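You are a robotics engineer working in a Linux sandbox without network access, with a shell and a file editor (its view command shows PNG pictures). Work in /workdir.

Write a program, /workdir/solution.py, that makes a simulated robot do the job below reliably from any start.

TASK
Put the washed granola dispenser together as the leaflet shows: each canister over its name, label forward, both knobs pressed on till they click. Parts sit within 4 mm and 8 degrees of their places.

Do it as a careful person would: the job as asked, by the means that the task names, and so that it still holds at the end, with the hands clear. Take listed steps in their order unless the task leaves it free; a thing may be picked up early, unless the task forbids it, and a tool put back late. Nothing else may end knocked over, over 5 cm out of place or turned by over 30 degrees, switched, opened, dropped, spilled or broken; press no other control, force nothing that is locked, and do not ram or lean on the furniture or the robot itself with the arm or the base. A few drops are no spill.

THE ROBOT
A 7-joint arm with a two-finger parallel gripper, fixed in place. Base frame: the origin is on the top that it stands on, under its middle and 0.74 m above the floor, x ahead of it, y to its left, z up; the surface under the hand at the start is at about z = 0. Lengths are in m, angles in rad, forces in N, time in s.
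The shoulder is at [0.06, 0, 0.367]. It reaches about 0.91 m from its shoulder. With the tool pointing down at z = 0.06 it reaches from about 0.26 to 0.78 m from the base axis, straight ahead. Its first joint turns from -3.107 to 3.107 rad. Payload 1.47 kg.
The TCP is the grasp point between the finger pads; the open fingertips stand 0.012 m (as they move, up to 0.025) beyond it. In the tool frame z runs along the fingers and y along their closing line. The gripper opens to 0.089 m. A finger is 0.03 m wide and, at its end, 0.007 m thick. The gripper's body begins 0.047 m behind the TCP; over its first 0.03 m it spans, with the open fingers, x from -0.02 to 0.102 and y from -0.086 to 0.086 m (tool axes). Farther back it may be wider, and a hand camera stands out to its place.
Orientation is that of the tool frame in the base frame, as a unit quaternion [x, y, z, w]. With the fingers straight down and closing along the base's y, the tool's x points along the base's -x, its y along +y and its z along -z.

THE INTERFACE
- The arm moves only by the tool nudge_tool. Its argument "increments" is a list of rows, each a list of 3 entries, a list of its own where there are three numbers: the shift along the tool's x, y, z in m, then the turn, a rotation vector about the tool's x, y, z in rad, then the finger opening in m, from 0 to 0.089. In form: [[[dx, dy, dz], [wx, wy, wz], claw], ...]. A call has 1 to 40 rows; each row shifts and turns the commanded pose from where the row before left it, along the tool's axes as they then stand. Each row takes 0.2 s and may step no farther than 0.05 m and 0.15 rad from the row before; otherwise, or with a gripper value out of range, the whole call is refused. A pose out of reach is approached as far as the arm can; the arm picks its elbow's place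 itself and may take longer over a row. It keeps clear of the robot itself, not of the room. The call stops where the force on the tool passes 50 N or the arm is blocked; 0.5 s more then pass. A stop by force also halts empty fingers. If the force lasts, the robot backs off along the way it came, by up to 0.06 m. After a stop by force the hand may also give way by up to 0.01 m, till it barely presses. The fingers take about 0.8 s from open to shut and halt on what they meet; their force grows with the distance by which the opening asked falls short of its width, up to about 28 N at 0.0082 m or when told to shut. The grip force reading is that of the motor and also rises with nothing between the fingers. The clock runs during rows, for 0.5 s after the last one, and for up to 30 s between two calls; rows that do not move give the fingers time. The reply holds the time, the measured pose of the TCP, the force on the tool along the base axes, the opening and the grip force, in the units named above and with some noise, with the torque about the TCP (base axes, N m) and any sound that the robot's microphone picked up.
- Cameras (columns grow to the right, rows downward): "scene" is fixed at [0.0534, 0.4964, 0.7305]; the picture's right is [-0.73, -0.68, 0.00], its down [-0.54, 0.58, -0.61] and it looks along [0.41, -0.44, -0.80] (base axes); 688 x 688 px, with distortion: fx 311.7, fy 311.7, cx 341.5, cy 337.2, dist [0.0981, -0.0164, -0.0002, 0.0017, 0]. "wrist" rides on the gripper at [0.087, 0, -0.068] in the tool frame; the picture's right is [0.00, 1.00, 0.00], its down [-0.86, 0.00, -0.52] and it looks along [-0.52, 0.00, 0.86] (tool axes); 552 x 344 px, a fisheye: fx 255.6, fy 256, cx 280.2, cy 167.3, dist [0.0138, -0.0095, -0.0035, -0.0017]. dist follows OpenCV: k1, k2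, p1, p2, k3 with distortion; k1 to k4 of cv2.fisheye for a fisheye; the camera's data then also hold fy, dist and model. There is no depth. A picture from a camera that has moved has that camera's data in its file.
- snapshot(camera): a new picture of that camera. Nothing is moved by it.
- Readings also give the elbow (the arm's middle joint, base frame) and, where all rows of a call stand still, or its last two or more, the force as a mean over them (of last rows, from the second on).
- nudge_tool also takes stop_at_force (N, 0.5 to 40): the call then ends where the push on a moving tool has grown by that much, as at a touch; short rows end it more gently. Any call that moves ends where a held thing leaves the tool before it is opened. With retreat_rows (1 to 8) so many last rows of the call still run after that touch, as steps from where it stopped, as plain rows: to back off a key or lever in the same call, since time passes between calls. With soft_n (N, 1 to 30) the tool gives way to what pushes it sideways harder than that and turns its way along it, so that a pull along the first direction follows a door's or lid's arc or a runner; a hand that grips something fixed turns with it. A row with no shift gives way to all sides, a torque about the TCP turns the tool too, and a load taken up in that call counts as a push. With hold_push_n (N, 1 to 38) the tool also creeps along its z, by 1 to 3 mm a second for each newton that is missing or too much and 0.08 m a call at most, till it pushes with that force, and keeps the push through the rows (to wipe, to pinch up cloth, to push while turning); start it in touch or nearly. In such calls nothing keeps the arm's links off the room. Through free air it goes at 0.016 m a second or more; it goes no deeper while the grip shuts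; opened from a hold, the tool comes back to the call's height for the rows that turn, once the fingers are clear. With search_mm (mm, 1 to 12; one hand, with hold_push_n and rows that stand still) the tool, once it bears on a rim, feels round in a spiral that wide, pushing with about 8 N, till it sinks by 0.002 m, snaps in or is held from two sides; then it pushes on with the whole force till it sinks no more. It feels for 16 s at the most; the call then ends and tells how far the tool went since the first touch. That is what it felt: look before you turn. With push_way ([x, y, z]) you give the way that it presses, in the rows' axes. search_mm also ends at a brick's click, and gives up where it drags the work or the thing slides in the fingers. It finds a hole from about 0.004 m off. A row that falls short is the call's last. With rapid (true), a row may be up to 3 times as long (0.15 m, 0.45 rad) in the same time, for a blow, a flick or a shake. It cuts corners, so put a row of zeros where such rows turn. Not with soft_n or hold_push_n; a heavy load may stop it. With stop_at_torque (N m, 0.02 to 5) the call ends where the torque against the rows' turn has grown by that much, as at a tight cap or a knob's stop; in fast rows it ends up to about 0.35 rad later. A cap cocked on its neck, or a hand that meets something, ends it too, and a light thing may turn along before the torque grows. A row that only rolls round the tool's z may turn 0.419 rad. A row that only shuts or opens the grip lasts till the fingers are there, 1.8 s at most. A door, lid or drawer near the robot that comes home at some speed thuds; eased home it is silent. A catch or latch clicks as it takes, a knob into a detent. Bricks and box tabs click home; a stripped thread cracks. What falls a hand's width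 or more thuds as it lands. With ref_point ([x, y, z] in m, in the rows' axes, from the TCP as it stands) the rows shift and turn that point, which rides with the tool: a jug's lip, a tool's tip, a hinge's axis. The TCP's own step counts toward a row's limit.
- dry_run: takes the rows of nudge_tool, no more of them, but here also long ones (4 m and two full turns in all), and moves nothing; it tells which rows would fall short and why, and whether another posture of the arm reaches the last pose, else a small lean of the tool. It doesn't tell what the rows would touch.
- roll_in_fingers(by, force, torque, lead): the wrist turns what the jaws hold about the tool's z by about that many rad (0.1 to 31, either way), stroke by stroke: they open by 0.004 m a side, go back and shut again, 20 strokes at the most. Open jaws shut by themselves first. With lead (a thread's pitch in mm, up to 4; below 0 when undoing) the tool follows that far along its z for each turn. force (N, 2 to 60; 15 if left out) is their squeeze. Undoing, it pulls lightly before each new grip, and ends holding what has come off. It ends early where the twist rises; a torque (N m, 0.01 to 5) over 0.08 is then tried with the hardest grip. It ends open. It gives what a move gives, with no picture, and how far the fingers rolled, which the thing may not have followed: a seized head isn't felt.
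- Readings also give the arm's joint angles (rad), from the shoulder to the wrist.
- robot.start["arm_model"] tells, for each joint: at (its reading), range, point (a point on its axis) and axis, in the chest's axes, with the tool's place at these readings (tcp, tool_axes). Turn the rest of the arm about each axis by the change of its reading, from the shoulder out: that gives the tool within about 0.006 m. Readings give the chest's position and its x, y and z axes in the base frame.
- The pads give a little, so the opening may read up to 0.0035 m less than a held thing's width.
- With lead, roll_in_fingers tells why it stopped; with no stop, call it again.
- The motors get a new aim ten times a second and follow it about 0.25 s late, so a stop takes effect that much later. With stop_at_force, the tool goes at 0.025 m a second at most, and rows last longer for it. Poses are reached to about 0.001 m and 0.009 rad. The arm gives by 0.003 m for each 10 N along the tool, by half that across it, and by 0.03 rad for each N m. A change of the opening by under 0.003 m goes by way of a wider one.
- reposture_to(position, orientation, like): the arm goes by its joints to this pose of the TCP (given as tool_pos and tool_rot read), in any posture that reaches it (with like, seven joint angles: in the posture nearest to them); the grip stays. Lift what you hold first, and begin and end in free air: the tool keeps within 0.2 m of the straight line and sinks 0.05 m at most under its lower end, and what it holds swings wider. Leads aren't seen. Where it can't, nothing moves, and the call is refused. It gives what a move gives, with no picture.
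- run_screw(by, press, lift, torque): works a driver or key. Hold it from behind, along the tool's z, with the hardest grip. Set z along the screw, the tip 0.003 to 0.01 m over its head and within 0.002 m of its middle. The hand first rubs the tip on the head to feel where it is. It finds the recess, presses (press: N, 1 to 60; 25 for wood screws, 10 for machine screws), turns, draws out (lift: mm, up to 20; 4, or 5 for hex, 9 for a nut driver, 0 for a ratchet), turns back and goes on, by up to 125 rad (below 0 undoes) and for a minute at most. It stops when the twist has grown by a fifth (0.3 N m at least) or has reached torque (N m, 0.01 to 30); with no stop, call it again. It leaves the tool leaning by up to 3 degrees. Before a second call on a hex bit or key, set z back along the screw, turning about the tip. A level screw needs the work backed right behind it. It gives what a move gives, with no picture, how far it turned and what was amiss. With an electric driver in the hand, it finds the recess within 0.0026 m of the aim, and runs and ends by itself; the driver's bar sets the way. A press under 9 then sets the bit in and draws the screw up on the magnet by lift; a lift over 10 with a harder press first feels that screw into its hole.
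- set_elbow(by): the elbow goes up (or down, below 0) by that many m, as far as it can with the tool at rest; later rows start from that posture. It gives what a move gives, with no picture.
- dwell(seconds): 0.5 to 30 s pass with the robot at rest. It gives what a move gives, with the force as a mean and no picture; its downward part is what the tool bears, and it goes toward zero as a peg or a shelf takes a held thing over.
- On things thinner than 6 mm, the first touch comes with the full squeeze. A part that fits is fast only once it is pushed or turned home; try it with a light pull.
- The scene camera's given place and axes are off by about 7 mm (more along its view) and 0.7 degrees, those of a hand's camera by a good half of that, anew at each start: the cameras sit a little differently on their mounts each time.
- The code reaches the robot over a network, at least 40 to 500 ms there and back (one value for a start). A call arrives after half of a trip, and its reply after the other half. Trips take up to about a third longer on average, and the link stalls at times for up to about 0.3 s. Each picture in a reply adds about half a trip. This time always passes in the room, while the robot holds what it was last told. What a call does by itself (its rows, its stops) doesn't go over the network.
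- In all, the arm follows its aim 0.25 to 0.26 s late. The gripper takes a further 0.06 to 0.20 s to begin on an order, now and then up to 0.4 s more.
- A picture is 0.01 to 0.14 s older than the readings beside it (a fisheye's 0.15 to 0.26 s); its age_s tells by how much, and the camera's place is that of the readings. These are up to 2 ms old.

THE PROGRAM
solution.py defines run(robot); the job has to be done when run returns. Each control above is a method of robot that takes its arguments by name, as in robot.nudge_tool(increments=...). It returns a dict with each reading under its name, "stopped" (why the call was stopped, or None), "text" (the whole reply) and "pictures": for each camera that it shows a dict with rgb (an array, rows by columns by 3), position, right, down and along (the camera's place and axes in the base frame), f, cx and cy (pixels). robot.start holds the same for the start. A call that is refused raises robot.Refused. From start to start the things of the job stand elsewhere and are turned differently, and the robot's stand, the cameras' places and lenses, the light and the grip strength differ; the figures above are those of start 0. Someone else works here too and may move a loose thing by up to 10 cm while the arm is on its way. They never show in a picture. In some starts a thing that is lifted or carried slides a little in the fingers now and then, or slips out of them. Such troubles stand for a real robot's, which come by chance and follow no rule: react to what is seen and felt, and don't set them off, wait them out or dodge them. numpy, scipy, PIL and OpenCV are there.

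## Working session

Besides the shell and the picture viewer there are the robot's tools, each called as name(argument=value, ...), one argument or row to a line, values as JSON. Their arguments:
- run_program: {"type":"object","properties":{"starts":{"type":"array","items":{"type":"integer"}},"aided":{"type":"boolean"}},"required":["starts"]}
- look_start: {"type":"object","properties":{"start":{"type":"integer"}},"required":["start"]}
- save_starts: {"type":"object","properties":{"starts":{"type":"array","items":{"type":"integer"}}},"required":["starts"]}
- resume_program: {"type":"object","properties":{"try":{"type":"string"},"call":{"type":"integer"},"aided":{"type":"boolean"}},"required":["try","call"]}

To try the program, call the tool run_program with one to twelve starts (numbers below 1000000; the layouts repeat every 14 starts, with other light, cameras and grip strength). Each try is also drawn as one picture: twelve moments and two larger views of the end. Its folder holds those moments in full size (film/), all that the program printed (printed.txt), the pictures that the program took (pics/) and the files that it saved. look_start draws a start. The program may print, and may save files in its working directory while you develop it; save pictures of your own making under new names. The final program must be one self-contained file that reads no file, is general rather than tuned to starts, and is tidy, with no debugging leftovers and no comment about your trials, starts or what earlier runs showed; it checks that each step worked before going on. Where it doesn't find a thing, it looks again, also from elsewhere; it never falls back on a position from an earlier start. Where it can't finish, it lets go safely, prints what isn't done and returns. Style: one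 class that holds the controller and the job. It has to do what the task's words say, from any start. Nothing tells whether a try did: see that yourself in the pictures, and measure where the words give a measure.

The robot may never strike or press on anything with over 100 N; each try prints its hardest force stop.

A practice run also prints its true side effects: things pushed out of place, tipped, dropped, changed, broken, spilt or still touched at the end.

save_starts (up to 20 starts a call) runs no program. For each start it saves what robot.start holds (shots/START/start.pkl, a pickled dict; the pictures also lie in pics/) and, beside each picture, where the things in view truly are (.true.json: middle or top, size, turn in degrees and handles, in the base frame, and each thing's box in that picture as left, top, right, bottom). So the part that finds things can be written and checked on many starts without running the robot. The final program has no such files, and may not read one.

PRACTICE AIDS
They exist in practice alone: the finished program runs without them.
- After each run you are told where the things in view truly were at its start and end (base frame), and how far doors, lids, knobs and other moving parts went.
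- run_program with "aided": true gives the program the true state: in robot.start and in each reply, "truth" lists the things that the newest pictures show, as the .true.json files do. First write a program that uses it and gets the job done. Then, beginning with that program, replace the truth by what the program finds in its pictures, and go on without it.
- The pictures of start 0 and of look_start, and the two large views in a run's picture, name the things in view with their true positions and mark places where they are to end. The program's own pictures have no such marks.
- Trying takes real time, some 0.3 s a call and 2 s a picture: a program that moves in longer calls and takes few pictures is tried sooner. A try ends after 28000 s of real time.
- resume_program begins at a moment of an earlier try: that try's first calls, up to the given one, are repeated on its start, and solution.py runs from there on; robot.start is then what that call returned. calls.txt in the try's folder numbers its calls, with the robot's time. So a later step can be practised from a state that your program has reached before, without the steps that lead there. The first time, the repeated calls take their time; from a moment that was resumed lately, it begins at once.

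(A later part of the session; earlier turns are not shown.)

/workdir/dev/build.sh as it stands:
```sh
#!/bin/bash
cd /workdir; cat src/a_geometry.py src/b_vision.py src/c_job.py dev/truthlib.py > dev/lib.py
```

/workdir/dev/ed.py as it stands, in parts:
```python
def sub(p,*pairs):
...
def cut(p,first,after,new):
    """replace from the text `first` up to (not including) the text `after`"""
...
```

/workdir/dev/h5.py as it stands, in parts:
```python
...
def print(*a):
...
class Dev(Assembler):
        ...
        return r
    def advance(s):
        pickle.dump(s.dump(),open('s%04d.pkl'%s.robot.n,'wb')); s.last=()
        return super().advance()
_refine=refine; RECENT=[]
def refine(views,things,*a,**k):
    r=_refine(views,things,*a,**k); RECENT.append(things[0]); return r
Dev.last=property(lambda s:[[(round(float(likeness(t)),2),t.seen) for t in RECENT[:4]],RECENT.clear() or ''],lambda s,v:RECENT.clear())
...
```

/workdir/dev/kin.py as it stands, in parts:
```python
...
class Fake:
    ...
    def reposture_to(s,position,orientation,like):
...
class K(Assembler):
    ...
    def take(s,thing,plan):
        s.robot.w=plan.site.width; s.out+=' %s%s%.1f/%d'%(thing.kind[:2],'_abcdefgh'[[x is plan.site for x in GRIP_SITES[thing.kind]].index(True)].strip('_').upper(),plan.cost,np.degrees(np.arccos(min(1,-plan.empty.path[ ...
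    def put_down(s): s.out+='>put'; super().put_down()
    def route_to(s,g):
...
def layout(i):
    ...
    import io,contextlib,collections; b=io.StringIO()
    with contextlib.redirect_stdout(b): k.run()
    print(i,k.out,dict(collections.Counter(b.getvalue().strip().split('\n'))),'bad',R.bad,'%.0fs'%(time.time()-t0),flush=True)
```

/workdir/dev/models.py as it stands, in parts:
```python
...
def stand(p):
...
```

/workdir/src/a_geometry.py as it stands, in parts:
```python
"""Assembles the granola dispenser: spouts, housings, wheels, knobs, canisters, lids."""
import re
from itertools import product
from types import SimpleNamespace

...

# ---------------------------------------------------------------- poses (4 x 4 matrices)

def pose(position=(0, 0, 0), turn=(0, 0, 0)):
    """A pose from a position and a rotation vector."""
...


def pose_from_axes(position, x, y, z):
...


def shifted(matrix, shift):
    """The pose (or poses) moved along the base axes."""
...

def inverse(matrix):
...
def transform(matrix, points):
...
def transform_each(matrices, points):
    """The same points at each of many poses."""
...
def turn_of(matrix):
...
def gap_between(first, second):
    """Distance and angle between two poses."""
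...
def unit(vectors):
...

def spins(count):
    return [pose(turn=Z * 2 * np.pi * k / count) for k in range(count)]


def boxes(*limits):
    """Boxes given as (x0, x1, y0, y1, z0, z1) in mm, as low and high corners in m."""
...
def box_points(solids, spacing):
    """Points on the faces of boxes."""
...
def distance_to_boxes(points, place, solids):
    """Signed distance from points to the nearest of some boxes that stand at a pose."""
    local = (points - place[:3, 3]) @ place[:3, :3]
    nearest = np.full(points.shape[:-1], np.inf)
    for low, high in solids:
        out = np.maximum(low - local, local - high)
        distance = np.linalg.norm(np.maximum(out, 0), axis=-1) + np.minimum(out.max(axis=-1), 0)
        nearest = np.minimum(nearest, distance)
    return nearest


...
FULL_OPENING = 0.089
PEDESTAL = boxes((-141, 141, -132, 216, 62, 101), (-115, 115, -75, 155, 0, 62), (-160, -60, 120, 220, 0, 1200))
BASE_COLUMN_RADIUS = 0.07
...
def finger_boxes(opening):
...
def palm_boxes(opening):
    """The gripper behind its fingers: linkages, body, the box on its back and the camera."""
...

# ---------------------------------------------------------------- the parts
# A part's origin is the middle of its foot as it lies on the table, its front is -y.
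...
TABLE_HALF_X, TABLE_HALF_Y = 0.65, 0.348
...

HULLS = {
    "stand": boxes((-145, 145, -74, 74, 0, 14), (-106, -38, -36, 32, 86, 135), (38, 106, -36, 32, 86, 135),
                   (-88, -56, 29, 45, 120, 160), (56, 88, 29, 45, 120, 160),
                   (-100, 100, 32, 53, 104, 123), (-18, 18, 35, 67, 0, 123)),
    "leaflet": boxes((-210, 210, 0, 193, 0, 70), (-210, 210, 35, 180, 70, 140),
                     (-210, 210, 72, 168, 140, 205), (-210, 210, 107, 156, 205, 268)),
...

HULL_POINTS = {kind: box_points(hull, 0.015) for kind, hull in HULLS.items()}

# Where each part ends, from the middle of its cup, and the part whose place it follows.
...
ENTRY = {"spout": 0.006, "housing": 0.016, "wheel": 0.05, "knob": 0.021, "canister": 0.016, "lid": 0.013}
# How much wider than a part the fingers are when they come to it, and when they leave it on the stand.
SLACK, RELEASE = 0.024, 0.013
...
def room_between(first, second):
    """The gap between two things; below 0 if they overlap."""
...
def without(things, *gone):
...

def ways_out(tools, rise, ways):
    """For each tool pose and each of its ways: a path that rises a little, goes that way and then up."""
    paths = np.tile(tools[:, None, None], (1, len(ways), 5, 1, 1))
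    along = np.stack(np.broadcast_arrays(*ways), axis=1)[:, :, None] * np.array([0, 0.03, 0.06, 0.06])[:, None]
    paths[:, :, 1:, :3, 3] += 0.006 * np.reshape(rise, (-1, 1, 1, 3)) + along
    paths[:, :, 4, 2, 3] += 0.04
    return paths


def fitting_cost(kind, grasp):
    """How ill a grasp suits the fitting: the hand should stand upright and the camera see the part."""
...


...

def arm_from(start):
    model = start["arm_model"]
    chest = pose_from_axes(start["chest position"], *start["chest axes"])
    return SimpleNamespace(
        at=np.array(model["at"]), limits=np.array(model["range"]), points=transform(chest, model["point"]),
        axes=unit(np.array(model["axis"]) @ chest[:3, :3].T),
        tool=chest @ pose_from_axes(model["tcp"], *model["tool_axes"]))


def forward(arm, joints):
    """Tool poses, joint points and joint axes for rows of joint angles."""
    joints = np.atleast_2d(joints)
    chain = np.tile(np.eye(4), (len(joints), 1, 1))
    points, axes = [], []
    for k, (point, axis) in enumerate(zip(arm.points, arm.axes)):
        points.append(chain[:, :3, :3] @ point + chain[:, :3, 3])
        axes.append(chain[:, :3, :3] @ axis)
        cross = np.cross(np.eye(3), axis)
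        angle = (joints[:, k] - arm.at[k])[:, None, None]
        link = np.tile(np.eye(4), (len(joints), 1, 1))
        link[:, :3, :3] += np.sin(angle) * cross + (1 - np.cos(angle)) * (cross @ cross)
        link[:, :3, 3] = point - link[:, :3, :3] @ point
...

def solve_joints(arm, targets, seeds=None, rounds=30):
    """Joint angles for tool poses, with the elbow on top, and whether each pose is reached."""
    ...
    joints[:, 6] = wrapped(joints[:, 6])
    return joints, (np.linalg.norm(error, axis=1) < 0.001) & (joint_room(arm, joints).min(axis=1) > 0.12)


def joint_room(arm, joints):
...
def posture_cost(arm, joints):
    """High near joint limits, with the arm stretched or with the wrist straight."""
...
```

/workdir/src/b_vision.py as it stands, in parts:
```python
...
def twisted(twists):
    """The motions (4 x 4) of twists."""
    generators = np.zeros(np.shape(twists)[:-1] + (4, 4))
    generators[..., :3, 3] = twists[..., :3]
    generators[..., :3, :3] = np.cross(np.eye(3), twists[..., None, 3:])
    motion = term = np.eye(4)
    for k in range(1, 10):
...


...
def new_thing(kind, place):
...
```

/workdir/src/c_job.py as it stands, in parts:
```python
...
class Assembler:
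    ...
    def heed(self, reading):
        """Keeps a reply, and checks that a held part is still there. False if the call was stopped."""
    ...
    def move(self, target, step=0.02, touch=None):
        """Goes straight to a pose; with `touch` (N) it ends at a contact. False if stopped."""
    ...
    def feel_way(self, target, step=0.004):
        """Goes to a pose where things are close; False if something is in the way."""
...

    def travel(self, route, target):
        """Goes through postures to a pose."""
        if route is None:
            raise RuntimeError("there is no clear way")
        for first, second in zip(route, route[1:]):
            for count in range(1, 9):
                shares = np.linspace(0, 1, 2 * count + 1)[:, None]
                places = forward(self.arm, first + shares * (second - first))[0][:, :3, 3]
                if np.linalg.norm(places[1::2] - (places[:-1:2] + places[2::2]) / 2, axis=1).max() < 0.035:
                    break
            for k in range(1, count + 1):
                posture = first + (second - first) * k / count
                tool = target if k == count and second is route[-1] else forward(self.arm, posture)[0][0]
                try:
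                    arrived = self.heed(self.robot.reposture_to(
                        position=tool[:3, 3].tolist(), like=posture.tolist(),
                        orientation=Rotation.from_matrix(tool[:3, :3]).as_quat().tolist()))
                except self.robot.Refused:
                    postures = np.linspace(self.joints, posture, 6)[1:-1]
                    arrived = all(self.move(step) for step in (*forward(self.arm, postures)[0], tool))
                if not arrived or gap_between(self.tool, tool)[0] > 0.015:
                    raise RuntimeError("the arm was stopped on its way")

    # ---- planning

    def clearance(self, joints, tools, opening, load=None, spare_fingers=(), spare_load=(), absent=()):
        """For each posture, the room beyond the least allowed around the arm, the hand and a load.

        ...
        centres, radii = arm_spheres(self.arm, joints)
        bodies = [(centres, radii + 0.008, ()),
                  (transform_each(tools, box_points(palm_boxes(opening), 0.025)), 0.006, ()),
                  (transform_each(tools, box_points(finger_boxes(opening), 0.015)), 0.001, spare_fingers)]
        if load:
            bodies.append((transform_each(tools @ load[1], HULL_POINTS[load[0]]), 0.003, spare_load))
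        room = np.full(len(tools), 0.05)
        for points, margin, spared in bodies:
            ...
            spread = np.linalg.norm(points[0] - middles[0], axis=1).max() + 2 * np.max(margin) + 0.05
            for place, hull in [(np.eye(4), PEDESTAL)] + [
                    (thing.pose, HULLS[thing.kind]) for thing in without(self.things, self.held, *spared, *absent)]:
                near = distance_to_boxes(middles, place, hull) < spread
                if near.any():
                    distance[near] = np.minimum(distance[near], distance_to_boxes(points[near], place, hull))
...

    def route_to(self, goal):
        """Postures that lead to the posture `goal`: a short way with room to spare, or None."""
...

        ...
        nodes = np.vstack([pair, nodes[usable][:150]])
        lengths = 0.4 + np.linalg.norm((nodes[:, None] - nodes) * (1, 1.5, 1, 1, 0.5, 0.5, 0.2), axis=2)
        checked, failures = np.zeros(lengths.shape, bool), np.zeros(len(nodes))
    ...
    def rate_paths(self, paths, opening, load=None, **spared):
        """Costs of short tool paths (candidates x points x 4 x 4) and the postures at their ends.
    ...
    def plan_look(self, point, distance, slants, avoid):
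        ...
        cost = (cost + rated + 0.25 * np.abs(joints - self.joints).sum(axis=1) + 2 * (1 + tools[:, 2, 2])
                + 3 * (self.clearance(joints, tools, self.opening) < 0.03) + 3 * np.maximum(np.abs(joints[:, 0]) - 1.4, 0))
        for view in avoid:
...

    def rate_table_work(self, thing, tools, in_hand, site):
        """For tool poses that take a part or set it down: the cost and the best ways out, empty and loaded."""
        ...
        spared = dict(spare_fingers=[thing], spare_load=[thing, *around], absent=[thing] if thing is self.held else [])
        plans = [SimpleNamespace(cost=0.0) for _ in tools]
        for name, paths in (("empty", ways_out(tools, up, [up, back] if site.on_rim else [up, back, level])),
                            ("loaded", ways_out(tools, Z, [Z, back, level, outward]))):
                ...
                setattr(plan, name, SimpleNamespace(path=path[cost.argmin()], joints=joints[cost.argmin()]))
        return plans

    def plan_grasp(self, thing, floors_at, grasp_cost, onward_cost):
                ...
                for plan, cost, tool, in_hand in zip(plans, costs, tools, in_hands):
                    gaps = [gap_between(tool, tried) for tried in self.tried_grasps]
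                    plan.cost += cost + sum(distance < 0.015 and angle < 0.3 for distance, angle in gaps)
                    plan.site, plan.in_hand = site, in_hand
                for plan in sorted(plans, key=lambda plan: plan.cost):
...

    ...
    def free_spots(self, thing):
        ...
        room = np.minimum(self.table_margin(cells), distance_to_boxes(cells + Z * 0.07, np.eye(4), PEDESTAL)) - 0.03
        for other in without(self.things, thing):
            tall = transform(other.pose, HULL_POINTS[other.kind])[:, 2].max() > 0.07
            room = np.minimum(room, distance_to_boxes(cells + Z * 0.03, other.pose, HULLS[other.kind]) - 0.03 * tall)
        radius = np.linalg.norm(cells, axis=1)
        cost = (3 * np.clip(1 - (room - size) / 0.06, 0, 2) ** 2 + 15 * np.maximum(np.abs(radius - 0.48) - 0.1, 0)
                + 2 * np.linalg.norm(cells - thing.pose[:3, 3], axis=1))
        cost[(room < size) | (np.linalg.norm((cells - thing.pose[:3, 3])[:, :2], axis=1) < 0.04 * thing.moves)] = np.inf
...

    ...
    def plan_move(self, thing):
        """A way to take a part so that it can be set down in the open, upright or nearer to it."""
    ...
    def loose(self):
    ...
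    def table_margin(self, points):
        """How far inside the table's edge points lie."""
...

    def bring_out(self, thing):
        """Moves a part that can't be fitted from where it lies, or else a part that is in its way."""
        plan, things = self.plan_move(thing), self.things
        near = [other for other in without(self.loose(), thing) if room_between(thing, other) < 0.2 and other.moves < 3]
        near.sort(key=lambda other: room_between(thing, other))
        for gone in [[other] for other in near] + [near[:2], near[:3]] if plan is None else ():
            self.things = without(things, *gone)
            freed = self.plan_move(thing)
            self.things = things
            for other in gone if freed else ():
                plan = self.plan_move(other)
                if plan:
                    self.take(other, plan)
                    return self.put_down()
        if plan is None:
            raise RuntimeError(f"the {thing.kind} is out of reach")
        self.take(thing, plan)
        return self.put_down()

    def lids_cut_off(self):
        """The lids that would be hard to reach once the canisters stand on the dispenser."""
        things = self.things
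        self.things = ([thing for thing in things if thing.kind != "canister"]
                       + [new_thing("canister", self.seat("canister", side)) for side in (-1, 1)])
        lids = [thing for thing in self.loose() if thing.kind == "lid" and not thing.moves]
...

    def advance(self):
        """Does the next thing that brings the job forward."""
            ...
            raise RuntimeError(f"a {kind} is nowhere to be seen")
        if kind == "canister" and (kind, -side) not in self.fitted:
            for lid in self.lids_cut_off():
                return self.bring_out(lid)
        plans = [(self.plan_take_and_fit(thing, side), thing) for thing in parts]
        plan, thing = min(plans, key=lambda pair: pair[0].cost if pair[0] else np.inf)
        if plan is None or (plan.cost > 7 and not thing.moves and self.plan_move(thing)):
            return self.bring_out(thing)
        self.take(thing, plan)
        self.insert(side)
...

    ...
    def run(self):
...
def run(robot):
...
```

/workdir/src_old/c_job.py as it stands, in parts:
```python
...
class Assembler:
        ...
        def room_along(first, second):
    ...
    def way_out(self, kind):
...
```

```bash
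cd /workdir/dev; python - <<'E'
from ed import *
cut('a','def ways_out(','def fitting_cost(','''def way_out(tools, rise, way, length):
    """For each tool pose, a path that rises a little, goes along a way and then rises by what is left of 0.1 m."""
    paths = np.repeat(tools[:, None], 5, axis=1)
    paths[:, 1:, :3, 3] += 0.006 * rise[..., None, :] + length * way[..., None, :] * np.array([[0], [0.5], [1], [1]])
    paths[:, 4, 2, 3] += 2 * max(length - 0.04, 0)
    return paths


'''.replace('and then rises by what is left of 0.1 m','and, if that is long, up'))
cut('c','        for name, paths in (("empty"','        return plans','''        for name, rise, ways in (("empty", up, [up, back] if site.on_rim else [up, back, level]),
                                 ("loaded", Z, [Z, back, level, outward])):
            best = [SimpleNamespace(cost=np.inf, joints=self.joints) for _ in tools]
            for length, (way, extra) in product((0.06, 0.04), zip(ways, (0, 0.05, 0.6, 0.6))):
                extra += length < 0.06
                live = np.flatnonzero([np.isfinite(plan.cost) and found.cost > plan.cost + extra + 0.4
                                       for plan, found in zip(plans, best)])
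                if len(live):
                    load = (thing.kind, in_hand[live]) if name == "loaded" else None
                    paths = way_out(tools, rise, way, length)[live]
                    costs, postures = self.rate_paths(paths, site.width if load else opening, load, **spared)
                    for k, cost, path, joints in zip(live, costs + extra, paths, postures):
                        if cost < best[k].cost:
                            best[k] = SimpleNamespace(cost=cost, path=path, joints=joints)
            for plan, found in zip(plans, best):
                plan.cost = max(plan.cost, found.cost)
                setattr(plan, name, found)
''')
sub('c','''        plans = [SimpleNamespace(cost=0.0) for _ in tools]
''','''        opening, in_hand = min(site.width + SLACK, FULL_OPENING), np.broadcast_to(in_hand, tools.shape)
        plans = [SimpleNamespace(cost=cost) for cost in self.rate_paths(tools[:, None], opening, **spared)[0]]
''')
sub('a','(joint_room(arm, joints).min(axis=1) > 0.12)','(joint_room(arm, joints).min(axis=1) > 0.07)')
cut('c','    def travel(self','    # ---- planning','''    def travel(self, route, target):
        """Goes through postures to a pose: by the joints in the open, and feeling its way where things are close."""
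        if route is None:
            raise RuntimeError("there is no clear way")
        legs = list(zip(route, route[1:]))
        while legs:
            path = np.linspace(*legs.pop(0), 9)
            tools, room = self.room_along(path)
            places, tight = tools[:, :3, 3], room.min() < 0.012
            if (np.linalg.norm(places[4] - (places[0] + places[8]) / 2) > (0.002 if tight else 0.035)
                    or tight and np.linalg.norm(places[8] - places[0]) > 0.05):
                legs = [(path[0], path[4]), (path[4], path[8])] + legs
                continue
            tool = tools[-1] if legs else target
            try:
                arrived = self.feel_way(tool) if tight else self.heed(self.robot.reposture_to(
                    position=tool[:3, 3].tolist(), like=path[-1].tolist(),
                    orientation=Rotation.from_matrix(tool[:3, :3]).as_quat().tolist()))
            except self.robot.Refused:
                arrived = all(self.move(step) for step in (*tools[2:-1:2], tool))
            if not arrived or gap_between(self.tool, tool)[0] > 0.015:
                raise RuntimeError("the arm was stopped on its way")

''')
cut('c','    def route_to(self','        lengths = 0.4','''    def room_along(self, joints):
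        """The tool's poses at some postures, and the room around the robot and what it holds."""
        tools, load = forward(self.arm, joints)[0], self.held and (self.held.kind, self.held.in_hand)
        return tools, self.clearance(joints, tools, max(self.opening, self.reading["opening"]), load)

    def climb_out(self, posture):
        """Postures that lead step by step from a tight place up into the open."""
        steps = [posture]
        for size in np.geomspace(0.03, 0.12, 12):
            tries = steps[-1] + size * self.random.normal(size=(80, 7)) * (0.5, 0.5, 0, 0.7, 1, 1, 1)
            tools, room = self.room_along(tries)
            merit = np.minimum(room, 0.03) + 0.4 * tools[:, 2, 3] - 0.003 * posture_cost(self.arm, tries)
            steps.append(tries[(merit - (joint_room(self.arm, tries).min(axis=1) < 0.07)).argmax()])
        return steps[1:]

    def route_to(self, goal):
        """Postures that lead to the posture `goal`: a short way with room to spare, or None."""
        def penalty(first, second):
            path = np.linspace(first, second, int(np.abs(second - first).max() / 0.04) + 3)
            for postures in (path[3::6], path)[len(path) < 12:]:
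                tools, room = self.room_along(postures)
                from_ends = np.linalg.norm(tools[:, None, :3, 3] - ends[:, :3, 3], axis=2)
                wanted = np.minimum((np.minimum(end_room, 0.03) - 0.004 + 0.2 * from_ends).min(axis=1), 0.03)
                if (room < np.minimum(wanted - 0.1 * from_ends.min(axis=1), 0.008)).any():
                    return np.inf
            overhang = -self.table_margin((tools @ self.held.in_hand)[:, :3, 3]).min() if self.held else -1
            return 150 * max((wanted - room).max(), 0) + 20 * max(overhang + 0.03, 0)

        pair = np.array([self.joints, goal])
        ends, end_room = self.room_along(pair)
        if penalty(*pair) < 0.2:
            return list(pair)
        steps = [Z * 0.04, Z * 0.1, Z * 0.2, Z * 0.3]
        lifted = [shifted(end, step) for end in ends for step in (*steps, -0.06 * end[:3, 2], -0.12 * end[:3, 2])]
        lifted, reached = solve_joints(self.arm, np.array(lifted), np.repeat(pair, len(lifted) // 2, axis=0))
        high = [(turn, shoulder, 0, elbow, 0, elbow - shoulder, roll) for turn in np.linspace(*pair[:, 0], 3)
                for roll in pair[:, 6] for shoulder, elbow in ((-0.5, 1.9), (-0.1, 1.5))]
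        shares = np.clip(self.random.uniform(-0.3, 1.3, (400, 1)), 0, 1)
        scatter = self.random.normal(size=(400, 7)) * (0.3, 0.35, 0, 0.3, 0.3, 0.4, 0.2) - (0, 0.35, 0, 0.1, 0, 0, 0)
        nodes = np.vstack([lifted[reached], high, pair[0] + shares * (pair[1] - pair[0]) + scatter])
        tools, room = self.room_along(nodes)
        usable = ((room > 0.015) & (joint_room(self.arm, nodes).min(axis=1) > 0.1) & (nodes[:, 3] > 0.4)
                  & (nodes[:, 3] < max(*pair[:, 3], 2.3)) & (tools[:, 2, 2] < ends[:, 2, 2].max() + 0.3))
        nodes = np.vstack([pair, *[self.climb_out(end) for end in pair[end_room < 0.02]], nodes[usable][:120]])
''')
cut('c','    def bring_out(','    def lids_cut_off(','''    def bring_out(self, thing):
        """Moves a part to where it is easier to take, or else a part that is in its way. False if there is no way to."""
        things, plan = self.things, self.plan_move(thing)
        near = [other for other in without(self.loose(), thing) if room_between(thing, other) < 0.2 and other.moves < 3]
        near.sort(key=lambda other: room_between(thing, other))
        if plan is None:
            self.things = without(things, *near)
            way = self.plan_move(thing)
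            near = [other for other in near if way and self.blocks(other, thing, way)]
            self.things = things
            plan, thing = next(((plan, other) for other in near for plan in [self.plan_move(other)] if plan), (None, None))
        if plan:
            self.take(thing, plan)
            self.put_down()
        return plan is not None

    def blocks(self, other, thing, plan):
        """Whether a thing that was left out of a plan to take a part is in its way."""
        things, self.things = self.things, self.things + [other]
        again = self.rate_table_work(thing, plan.empty.path[:1], plan.in_hand, plan.site)[0]
        self.things = things
        return again.cost > max(plan.empty.cost, plan.loaded.cost) + 0.5

''')
sub('c','''        if kind == "canister" and (kind, -side) not in self.fitted:
            for lid in self.lids_cut_off():
                return self.bring_out(lid)
''','''        if kind == "canister" and (kind, -side) not in self.fitted and any(map(self.bring_out, self.lids_cut_off())):
            return None
''','''        if plan is None or (plan.cost > 7 and not thing.moves and self.plan_move(thing)):
            return self.bring_out(thing)
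''','''        if (plan is None or plan.cost > 7 and not thing.moves) and self.bring_out(thing):
            return None
        if plan is None:
            raise RuntimeError(f"the {kind} is out of reach")
''')
sub('k',"    with contextlib.redirect_stdout(b): k.run()","    with contextlib.redirect_stdout(b):\n        try: k.run()\n        except KeyboardInterrupt: pass")
sub('k',"    def put_down(s)","    def advance(s):\n        try: super().advance()\n        except RuntimeError as e:\n            if 'reach' in str(e): print(e); raise KeyboardInterrupt\n            raise\n    def put_down(s)")
E
bash build.sh; (timeout 500 python -m cProfile -o prof kin.py 6 > o1.txt 2>&1 &  timeout 500 python kin.py 11 > o2.txt 2>&1; wait); cat o1.txt o2.txt; python -c "
import pstats; pstats.Stats('prof').sort_stats('tottime').print_stats(12)" | tail -18 | cut -c1-150
```

```text
11  sp0.7/7 sp0.7/7 ho1.3/7 hoB4.5/24 wh0.8/0 whD2.6/34 kn1.7/56 kn3.3/24 caA0.7/0 ca0.7/0 li0.5/15 liC2.4/31 {'The dispenser is put together.': 1} bad 0 95sTraceback (most recent call last):
  File "<string>", line 2, in <module>
    import pstats; pstats.Stats('prof').sort_stats('tottime').print_stats(12)
                   ~~~~~~~~~~~~^^^^^^^^
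    self.init(arg)
    ~~~~~~~~~^^^^^
    self.load_stats(arg)
    ~~~~~~~~~~~~~~~^^^^^
    with open(arg, 'rb') as f:
         ~~~~^^^^^^^^^^^
FileNotFoundError: [Errno 2] No such file or directory: 'prof'
```

```bash
cd /workdir/dev; cat > t8.py <<'E'
from kin import *
import signal,cProfile,pstats,traceback
def h(*a): raise KeyboardInterrupt
signal.signal(signal.SIGALRM,h); signal.alarm(100)
i=6; R=Fake(pickle.load(open(f'../shots/{i}/start.pkl','rb'))); k=K(R); k.truth=layout(i)
pr=cProfile.Profile(); pr.enable()
try: k.run()
except KeyboardInterrupt: print(traceback.format_exc()[-1500:])
pr.disable(); print(k.out); pstats.Stats(pr).sort_stats('tottime').print_stats(12)
E
python t8.py 2>&1 | cut -c1-140 | grep -v '\^\^\|~~\|^$'
```

```text
    lambda in_hand, site: self.plan_fit(thing.kind, side, in_hand, site, [thing]).cost)
  File "/workdir/dev/lib.py", line 1187, in plan_grasp
    plans = self.rate_table_work(thing, tools, in_hands, site)
  File "/workdir/dev/lib.py", line 1168, in rate_table_work
    costs, postures = self.rate_paths(paths, site.width if load else opening, load, **spared)
  File "/workdir/dev/lib.py", line 1117, in rate_paths
    onward, reached = solve_joints(self.arm, paths[good, k], joints[good], rounds=10)
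  File "/workdir/dev/lib.py", line 355, in solve_joints
    error = np.hstack([targets[:, :3, 3] - tools[:, :3, 3], 0.3 * turn_of(targets @ inverse(tools))])
  File "/workdir/dev/lib.py", line 42, in inverse
    return np.linalg.inv(matrix)
    return wrap(ainv.astype(result_t, copy=False))
  File "/workdir/dev/t8.py", line 3, in h
    def h(*a): raise KeyboardInterrupt
KeyboardInterrupt
 sp0.6/0 sp0.8/7 ho0.5/7 ca1.6/0>put hoB2.7/15
         43005062 function calls (42988048 primitive calls) in 99.993 seconds
   Ordered by: internal time
   List reduced from 494 to 12 due to restriction <12>
   ncalls  tottime  percall  cumtime  percall filename:lineno(function)
    32863   14.375    0.000   42.007    0.001 /workdir/dev/lib.py:327(forward)
  1033012   10.247    0.000   10.247    0.000 {method 'reduce' of 'numpy.ufunc' objects}
   115554    8.138    0.000   19.214    0.000 /workdir/dev/lib.py:97(distance_to_boxes)
    36692    3.728    0.000   13.173    0.000 /workdir/dev/lib.py:54(turn_of)
     1853    3.220    0.002   62.914    0.034 /workdir/dev/lib.py:344(solve_joints)
```

```bash
cd /workdir/dev; python - <<'E'
from ed import *
cut('a','    local = (points - place[:3, 3]) @ place[:3, :3]','# ------','''    x, y, z = np.moveaxis((points - place[:3, 3]) @ place[:3, :3], -1, 0)
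    nearest = np.full(points.shape[:-1], np.inf)
    for low, high in solids:
        out = [np.abs(along - (a + b) / 2) - (b - a) / 2 for along, a, b in zip((x, y, z), low, high)]
        inside = np.minimum(np.maximum(np.maximum(out[0], out[1]), out[2]), 0)
        nearest = np.minimum(nearest, np.sqrt(sum(np.maximum(side, 0) ** 2 for side in out)) + inside)
    return nearest


''')
cut('a','def arm_from(','def solve_joints(','''def arm_from(start):
    model = start["arm_model"]
    chest = pose_from_axes(start["chest position"], *start["chest axes"])
    points, axes = transform(chest, model["point"]), unit(np.array(model["axis"]) @ chest[:3, :3].T)
    return SimpleNamespace(
        at=np.array(model["at"]), limits=np.array(model["range"]), points=points, axes=axes,
        screws=generators_of(np.hstack([np.cross(points, axes), axes])),
        tool=chest @ pose_from_axes(model["tcp"], *model["tool_axes"]))


def forward(arm, joints):
    """Tool poses, joint points and joint axes for rows of joint angles."""
    angles = (np.atleast_2d(joints) - arm.at)[..., None, None]
    chain = np.eye(4) + np.sin(angles) * arm.screws + (1 - np.cos(angles)) * (arm.screws @ arm.screws)
    for k in range(1, 7):
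        chain[:, k] = chain[:, k - 1] @ chain[:, k]
    points, axes = ((chain[..., :3, :3] @ vectors[..., None])[..., 0] for vectors in (arm.points, arm.axes))
    return chain[:, 6] @ arm.tool, points + chain[..., :3, 3], axes


''')
sub('a','''        error = np.hstack([targets[:, :3, 3] - tools[:, :3, 3], 0.3 * turn_of(targets @ inverse(tools))])
''','''        turn = targets[:, :3, :3] @ tools[:, :3, :3].transpose(0, 2, 1)
        axis = turn[:, [2, 0, 1], [1, 2, 0]] - turn[:, [1, 2, 0], [2, 0, 1]]
        angle = np.arctan2(np.linalg.norm(axis, axis=1), turn.trace(axis1=1, axis2=2) - 1)
        error = np.hstack([targets[:, :3, 3] - tools[:, :3, 3], 0.3 * angle[:, None] * unit(axis)])
        if np.abs(error).max() < 1e-4:
            break
''','''def spins(count):''','''def generators_of(twists):
    """Twists (shift, turn) as 4 x 4 matrices."""
    generators = np.zeros(np.shape(twists)[:-1] + (4, 4))
    generators[..., :3, 3] = twists[..., :3]
    generators[..., :3, :3] = np.cross(np.eye(3), twists[..., None, 3:])
    return generators


def spins(count):''','''import re
''','''import re
from functools import cache
''','''# ---------------------------------------------------------------- the parts''','''@cache
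def hand_points(opening):
    """Points that cover the palm, and points that cover the fingers."""
    return box_points(palm_boxes(opening), 0.025), box_points(finger_boxes(opening), 0.015)


# ---------------------------------------------------------------- the parts''')
sub('b','''    generators = np.zeros(np.shape(twists)[:-1] + (4, 4))
    generators[..., :3, 3] = twists[..., :3]
    generators[..., :3, :3] = np.cross(np.eye(3), twists[..., None, 3:])
''','''    generators = generators_of(twists)
''')
sub('c','''        bodies = [(centres, radii + 0.008, ()),
                  (transform_each(tools, box_points(palm_boxes(opening), 0.025)), 0.006, ()),
                  (transform_each(tools, box_points(finger_boxes(opening), 0.015)), 0.001, spare_fingers)]
''','''        palm, fingers = (transform_each(tools, points) for points in hand_points(round(opening, 3)))
        bodies = [(centres, radii + 0.008, ()), (palm, 0.006, ()), (fingers, 0.001, spare_fingers)]
''','''            for place, hull in [(np.eye(4), PEDESTAL)] + [
                    (thing.pose, HULLS[thing.kind]) for thing in without(self.things, self.held, *spared, *absent)]:
                near = distance_to_boxes(middles, place, hull) < spread
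''','''            for place, hull in [(np.eye(4), PEDESTAL)] + [
                    (thing.pose, HULLS[thing.kind]) for thing in without(self.things, self.held, *spared, *absent)]:
                near = distance_to_boxes(middles, place, np.array([[hull.min(axis=(0, 1)), hull.max(axis=(0, 1))]])) < spread
''')
E
bash build.sh; sed -i 's/alarm(100)/alarm(150)/' t8.py; python t8.py 2>&1 | cut -c1-140 | grep -v '\^\^\|~~\|^$'
```

```text
line 1198, in plan_grasp
    plans = self.rate_table_work(thing, tools, in_hands, site)
  File "/workdir/dev/lib.py", line 1179, in rate_table_work
    costs, postures = self.rate_paths(paths, site.width if load else opening, load, **spared)
  File "/workdir/dev/lib.py", line 1136, in rate_paths
    room[good] = np.minimum(room[good], self.clearance(joints[good], paths[good, k], opening, carried, **spared))
  File "/workdir/dev/lib.py", line 1053, in clearance
    near = distance_to_boxes(middles, place, np.array([[hull.min(axis=(0, 1)), hull.max(axis=(0, 1))]])) < spread
  File "/workdir/dev/lib.py", line 113, in distance_to_boxes
    nearest = np.minimum(nearest, np.sqrt(sum(np.maximum(side, 0) ** 2 for side in out)) + inside)
  File "/workdir/dev/lib.py", line 113, in <genexpr>
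    nearest = np.minimum(nearest, np.sqrt(sum(np.maximum(side, 0) ** 2 for side in out)) + inside)
  File "/workdir/dev/t8.py", line 3, in h
    def h(*a): raise KeyboardInterrupt
KeyboardInterrupt
 sp0.6/0 sp0.8/7 ho0.5/7 ca1.6/0>put hoB2.7/15 wh0.8/0 wh1.1/7 kn2.0/47 ca4.1/0>put caC4.3/7>put kn1.4/40
         52051198 function calls (52050895 primitive calls) in 149.994 seconds
   Ordered by: internal time
   List reduced from 506 to 12 due to restriction <12>
   ncalls  tottime  percall  cumtime  percall filename:lineno(function)
   576287   34.919    0.000   63.155    0.000 /workdir/dev/lib.py:106(distance_to_boxes)
  2275795    9.710    0.000    9.710    0.000 {method 'reduce' of 'numpy.ufunc' objects}
     9106    9.035    0.001   93.023    0.010 /workdir/dev/lib.py:1032(clearance)
3289200/3289199    8.933    0.000    8.933    0.000 /workdir/dev/lib.py:113(<genexpr>)
     9252    7.395    0.001   29.695    0.003 /workdir/dev/lib.py:353(solve_joints)
    71498    6.562    0.000    9.619    0.000 /workdir/dev/lib.py:343(forward)
   836170    5.270    0.000   14.249    0.000 {built-in method builtins.sum}
   102399    4.020    0.000   14.497    0.000 /workdir/dev/lib.py:55(turn_of)
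```

```bash
cd /workdir/dev; python - <<'E'
from ed import *
cut('c','        room = np.full(len(tools), 0.05)','    def room_along(','''        things = [new_thing("pedestal", np.eye(4))] + without(self.things, self.held, *absent)
        corners = [transform(thing.pose, HULL_CORNERS[thing.kind]) for thing in things]
        low, high = np.array([(points.min(axis=0), points.max(axis=0)) for points in corners]).transpose(1, 0, 2)
        room = np.full(len(tools), OPEN_ROOM)
        for points, margin, spared in bodies:
            x, y, z = np.ascontiguousarray(points.transpose(2, 0, 1))
            column = np.hypot(x - self.arm.points[0, 0], y - self.arm.points[0, 1]) - BASE_COLUMN_RADIUS
            distance = np.minimum(np.maximum(column, z - 0.44), z - self.unexplored_height + (0.02 if spared else 0))
            if self.table:
                distance = np.minimum(distance, TABLE_HALF_Y - (points - self.table.pose[:3, 3]) @ self.table.pose[:3, 1])
            reach = np.max(margin) + OPEN_ROOM
            nears = np.all([(along.min(axis=1) < high[:, k, None] + reach) & (along.max(axis=1) > low[:, k, None] - reach)
                            for k, along in enumerate((x, y, z))], axis=0)
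            for thing, near in zip(things, nears):
                if near.any() and without([thing], *spared):
                    distance[near] = np.minimum(distance[near], distance_to_boxes(points[near], thing.pose, HULLS[thing.kind]))
            room = np.minimum(room, (distance - margin).min(axis=1))
        return room

''')
sub('a','''HULLS = {
''','''HULLS = {
    "pedestal": PEDESTAL,
''','''HULL_POINTS = {kind: box_points(hull, 0.015) for kind, hull in HULLS.items()}
''','''HULL_POINTS = {kind: box_points(hull, 0.015) for kind, hull in HULLS.items() if kind != "pedestal"}
HULL_CORNERS = {kind: box_points(hull, 2) for kind, hull in HULLS.items()}
OPEN_ROOM = 0.03
''')
sub('c','''                    gaps = [gap_between(tool, tried) for tried in self.tried_grasps]
                    plan.cost += cost + sum(distance < 0.015 and angle < 0.3 for distance, angle in gaps)
''','''                    plan.cost += cost + sum(np.abs((tool - tried) * (1, 1, 1, 20)).max() < 0.3 for tried in self.tried_grasps)
''','''self.opening) < 0.03) + 3''','''self.opening) < OPEN_ROOM) + 3''',
'''wanted = np.minimum((np.minimum(end_room, 0.03) - 0.004 + 0.2 * from_ends).min(axis=1), 0.03)''','''wanted = np.minimum((end_room - 0.004 + 0.2 * from_ends).min(axis=1), OPEN_ROOM)''',
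'merit = np.minimum(room, 0.03) + ','merit = room + ',
'''        for other in without(self.things, thing):
            tall = transform(other.pose, HULL_POINTS[other.kind])[:, 2].max() > 0.07
            room = np.minimum(room, distance_to_boxes(cells + Z * 0.03, other.pose, HULLS[other.kind]) - 0.03 * tall)
''','''        for other in without(self.things, thing):
            tall = any(transform(part.pose, HULL_CORNERS[part.kind])[:, 2].max() > 0.07 for part in (thing, other))
            room = np.minimum(room, distance_to_boxes(cells + Z * 0.03, other.pose, HULLS[other.kind]) - 0.03 * tall)
        if thing.kind == "canister":
            room = np.minimum(room, distance_to_boxes(cells, self.stand.pose, KNOB_ROOM))
''')
sub('a','''# How much wider than a part''','''# The table in front of the stand, which the hand sweeps when it brings a knob.
KNOB_ROOM = boxes((-170, 170, -330, 0, -10, 10))
# How much wider than a part''')
E
bash build.sh; (timeout 550 python kin.py 6 0 1 2 3 4 5 > o1.txt 2>&1 &  timeout 550 python kin.py 7 8 9 10 11 12 13 > o2.txt 2>&1; wait); cat o1.txt o2.txt | sed "s/'The dispenser is put together.': 1/OK/"
```

```text
6  sp0.6/0 sp0.8/7 ho0.5/7 ca2.0/0>put hoB2.7/15 wh0.8/0 wh1.1/7 kn2.0/47 ca4.8/0>put kn1.4/40 liB3.9/24>put ca0.7/0 ca0.7/0 liB0.2/7 li1.3/24 {OK} bad 1 63s
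0  sp0.6/0 sp0.8/8 ho0.4/0 hoB1.6/0 wh0.8/0 wh1.5/7 kn1.2/56 kn2.9/24 caC1.0/15 ca0.7/0 liA0.8/16 liA1.6/40 {OK} bad 1 13s
1  sp0.6/0 sp0.7/0 ho0.5/7 ho0.9/15 wh0.8/0 wh1.1/0 kn1.2/56 kn2.7/15 caC1.6/0>put li4.7/40>put caA0.7/0 ca0.9/7 li1.1/32 li1.5/15 {OK} bad 0 34s
2  sp0.6/0 sp0.7/7 ho0.4/0 ho1.5/15 wh0.8/0 wh1.3/7 kn1.3/56 kn3.3/32 caA0.8/7 ca0.7/0 liC1.0/15 li2.2/48 {OK} bad 0 16s
3  sp0.6/0 sp0.6/0 ho0.5/8 ho0.8/7 wh0.8/0 whB1.5/19 kn1.3/55 kn1.3/56 caC0.7/0 ca0.7/0 liA0.9/15 liB1.1/32 {OK} bad 0 16s
4  sp0.6/0 sp1.0/15 ho0.5/7 ho1.9/24 wh0.8/0 wh1.0/8 kn1.3/56 kn1.7/56 li3.7/32>put caA0.7/0 ca1.6/15 liB0.2/0 liC0.5/15 {OK} bad 1 22s
5  sp0.7/7 ho3.3/15>put spA8.4/40>put sp0.9/7 ho0.4/0 ho0.5/7 wh0.8/0 whC3.0/34 kn1.8/55 kn3.7/31 caC0.7/0 caC0.8/0 li0.2/7 liC0.6/15 {OK} bad 1 33s
7  sp0.7/0 sp2.8/24 ho0.4/0 ho0.4/0 wh0.8/0 whA1.5/19 kn1.2/56 kn3.3/32 liA3.2/32>put caA1.2/15 caA0.7/0 liB0.1/0 liA0.7/15 {OK} bad 0 22s
8  sp0.7/0 sp1.1/15 ho0.4/0 ho3.6/40 wh0.8/0 whB2.4/17 kn1.3/55 kn3.1/15 ca1.3/24 ca0.7/7 liB1.2/24 liA1.9/40 {OK} bad 0 19s
9  sp0.6/0 sp0.7/7 ho0.4/0 ho0.9/15 wh0.8/0 whD2.2/34 kn1.3/56 kn1.6/56 liC2.7/32>put li3.9/48>put caA0.7/0 ca0.7/0 liA0.1/0 liC0.5/15 {OK} bad 1 25s
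10  sp0.6/0 sp0.7/8 ho0.5/8 hoB1.5/0 wh0.8/0 whB1.5/19 kn1.4/56 kn2.1/40 liB3.0/32>put caC0.7/0 ca1.0/15 liC0.2/0 liB0.2/7 {OK} bad 0 21s
11  sp0.7/7 sp0.7/7 ho1.3/7 hoB4.5/24 wh0.8/0 whD2.6/34 kn1.7/56 kn3.3/24 caA0.7/0 ca0.7/0 li0.5/15 liC2.4/31 {OK} bad 0 17s
12  sp0.7/7 sp1.0/7 ho1.8/40 hoC6.3/24 wh0.8/0 whD2.2/34 kn1.5/56 kn3.7/32 caA0.7/0 ca0.7/0 li0.2/7 liA1.0/24 {OK} bad 0 18s
13  sp0.6/0 sp0.6/0 ho0.6/8 hoB1.5/0 wh0.8/0 whB1.5/19 kn1.2/56 kn1.6/56 liA4.3/31>put caB0.7/0 caC0.8/7 liC0.2/7 liA1.4/24 {OK} bad 0 25s
```

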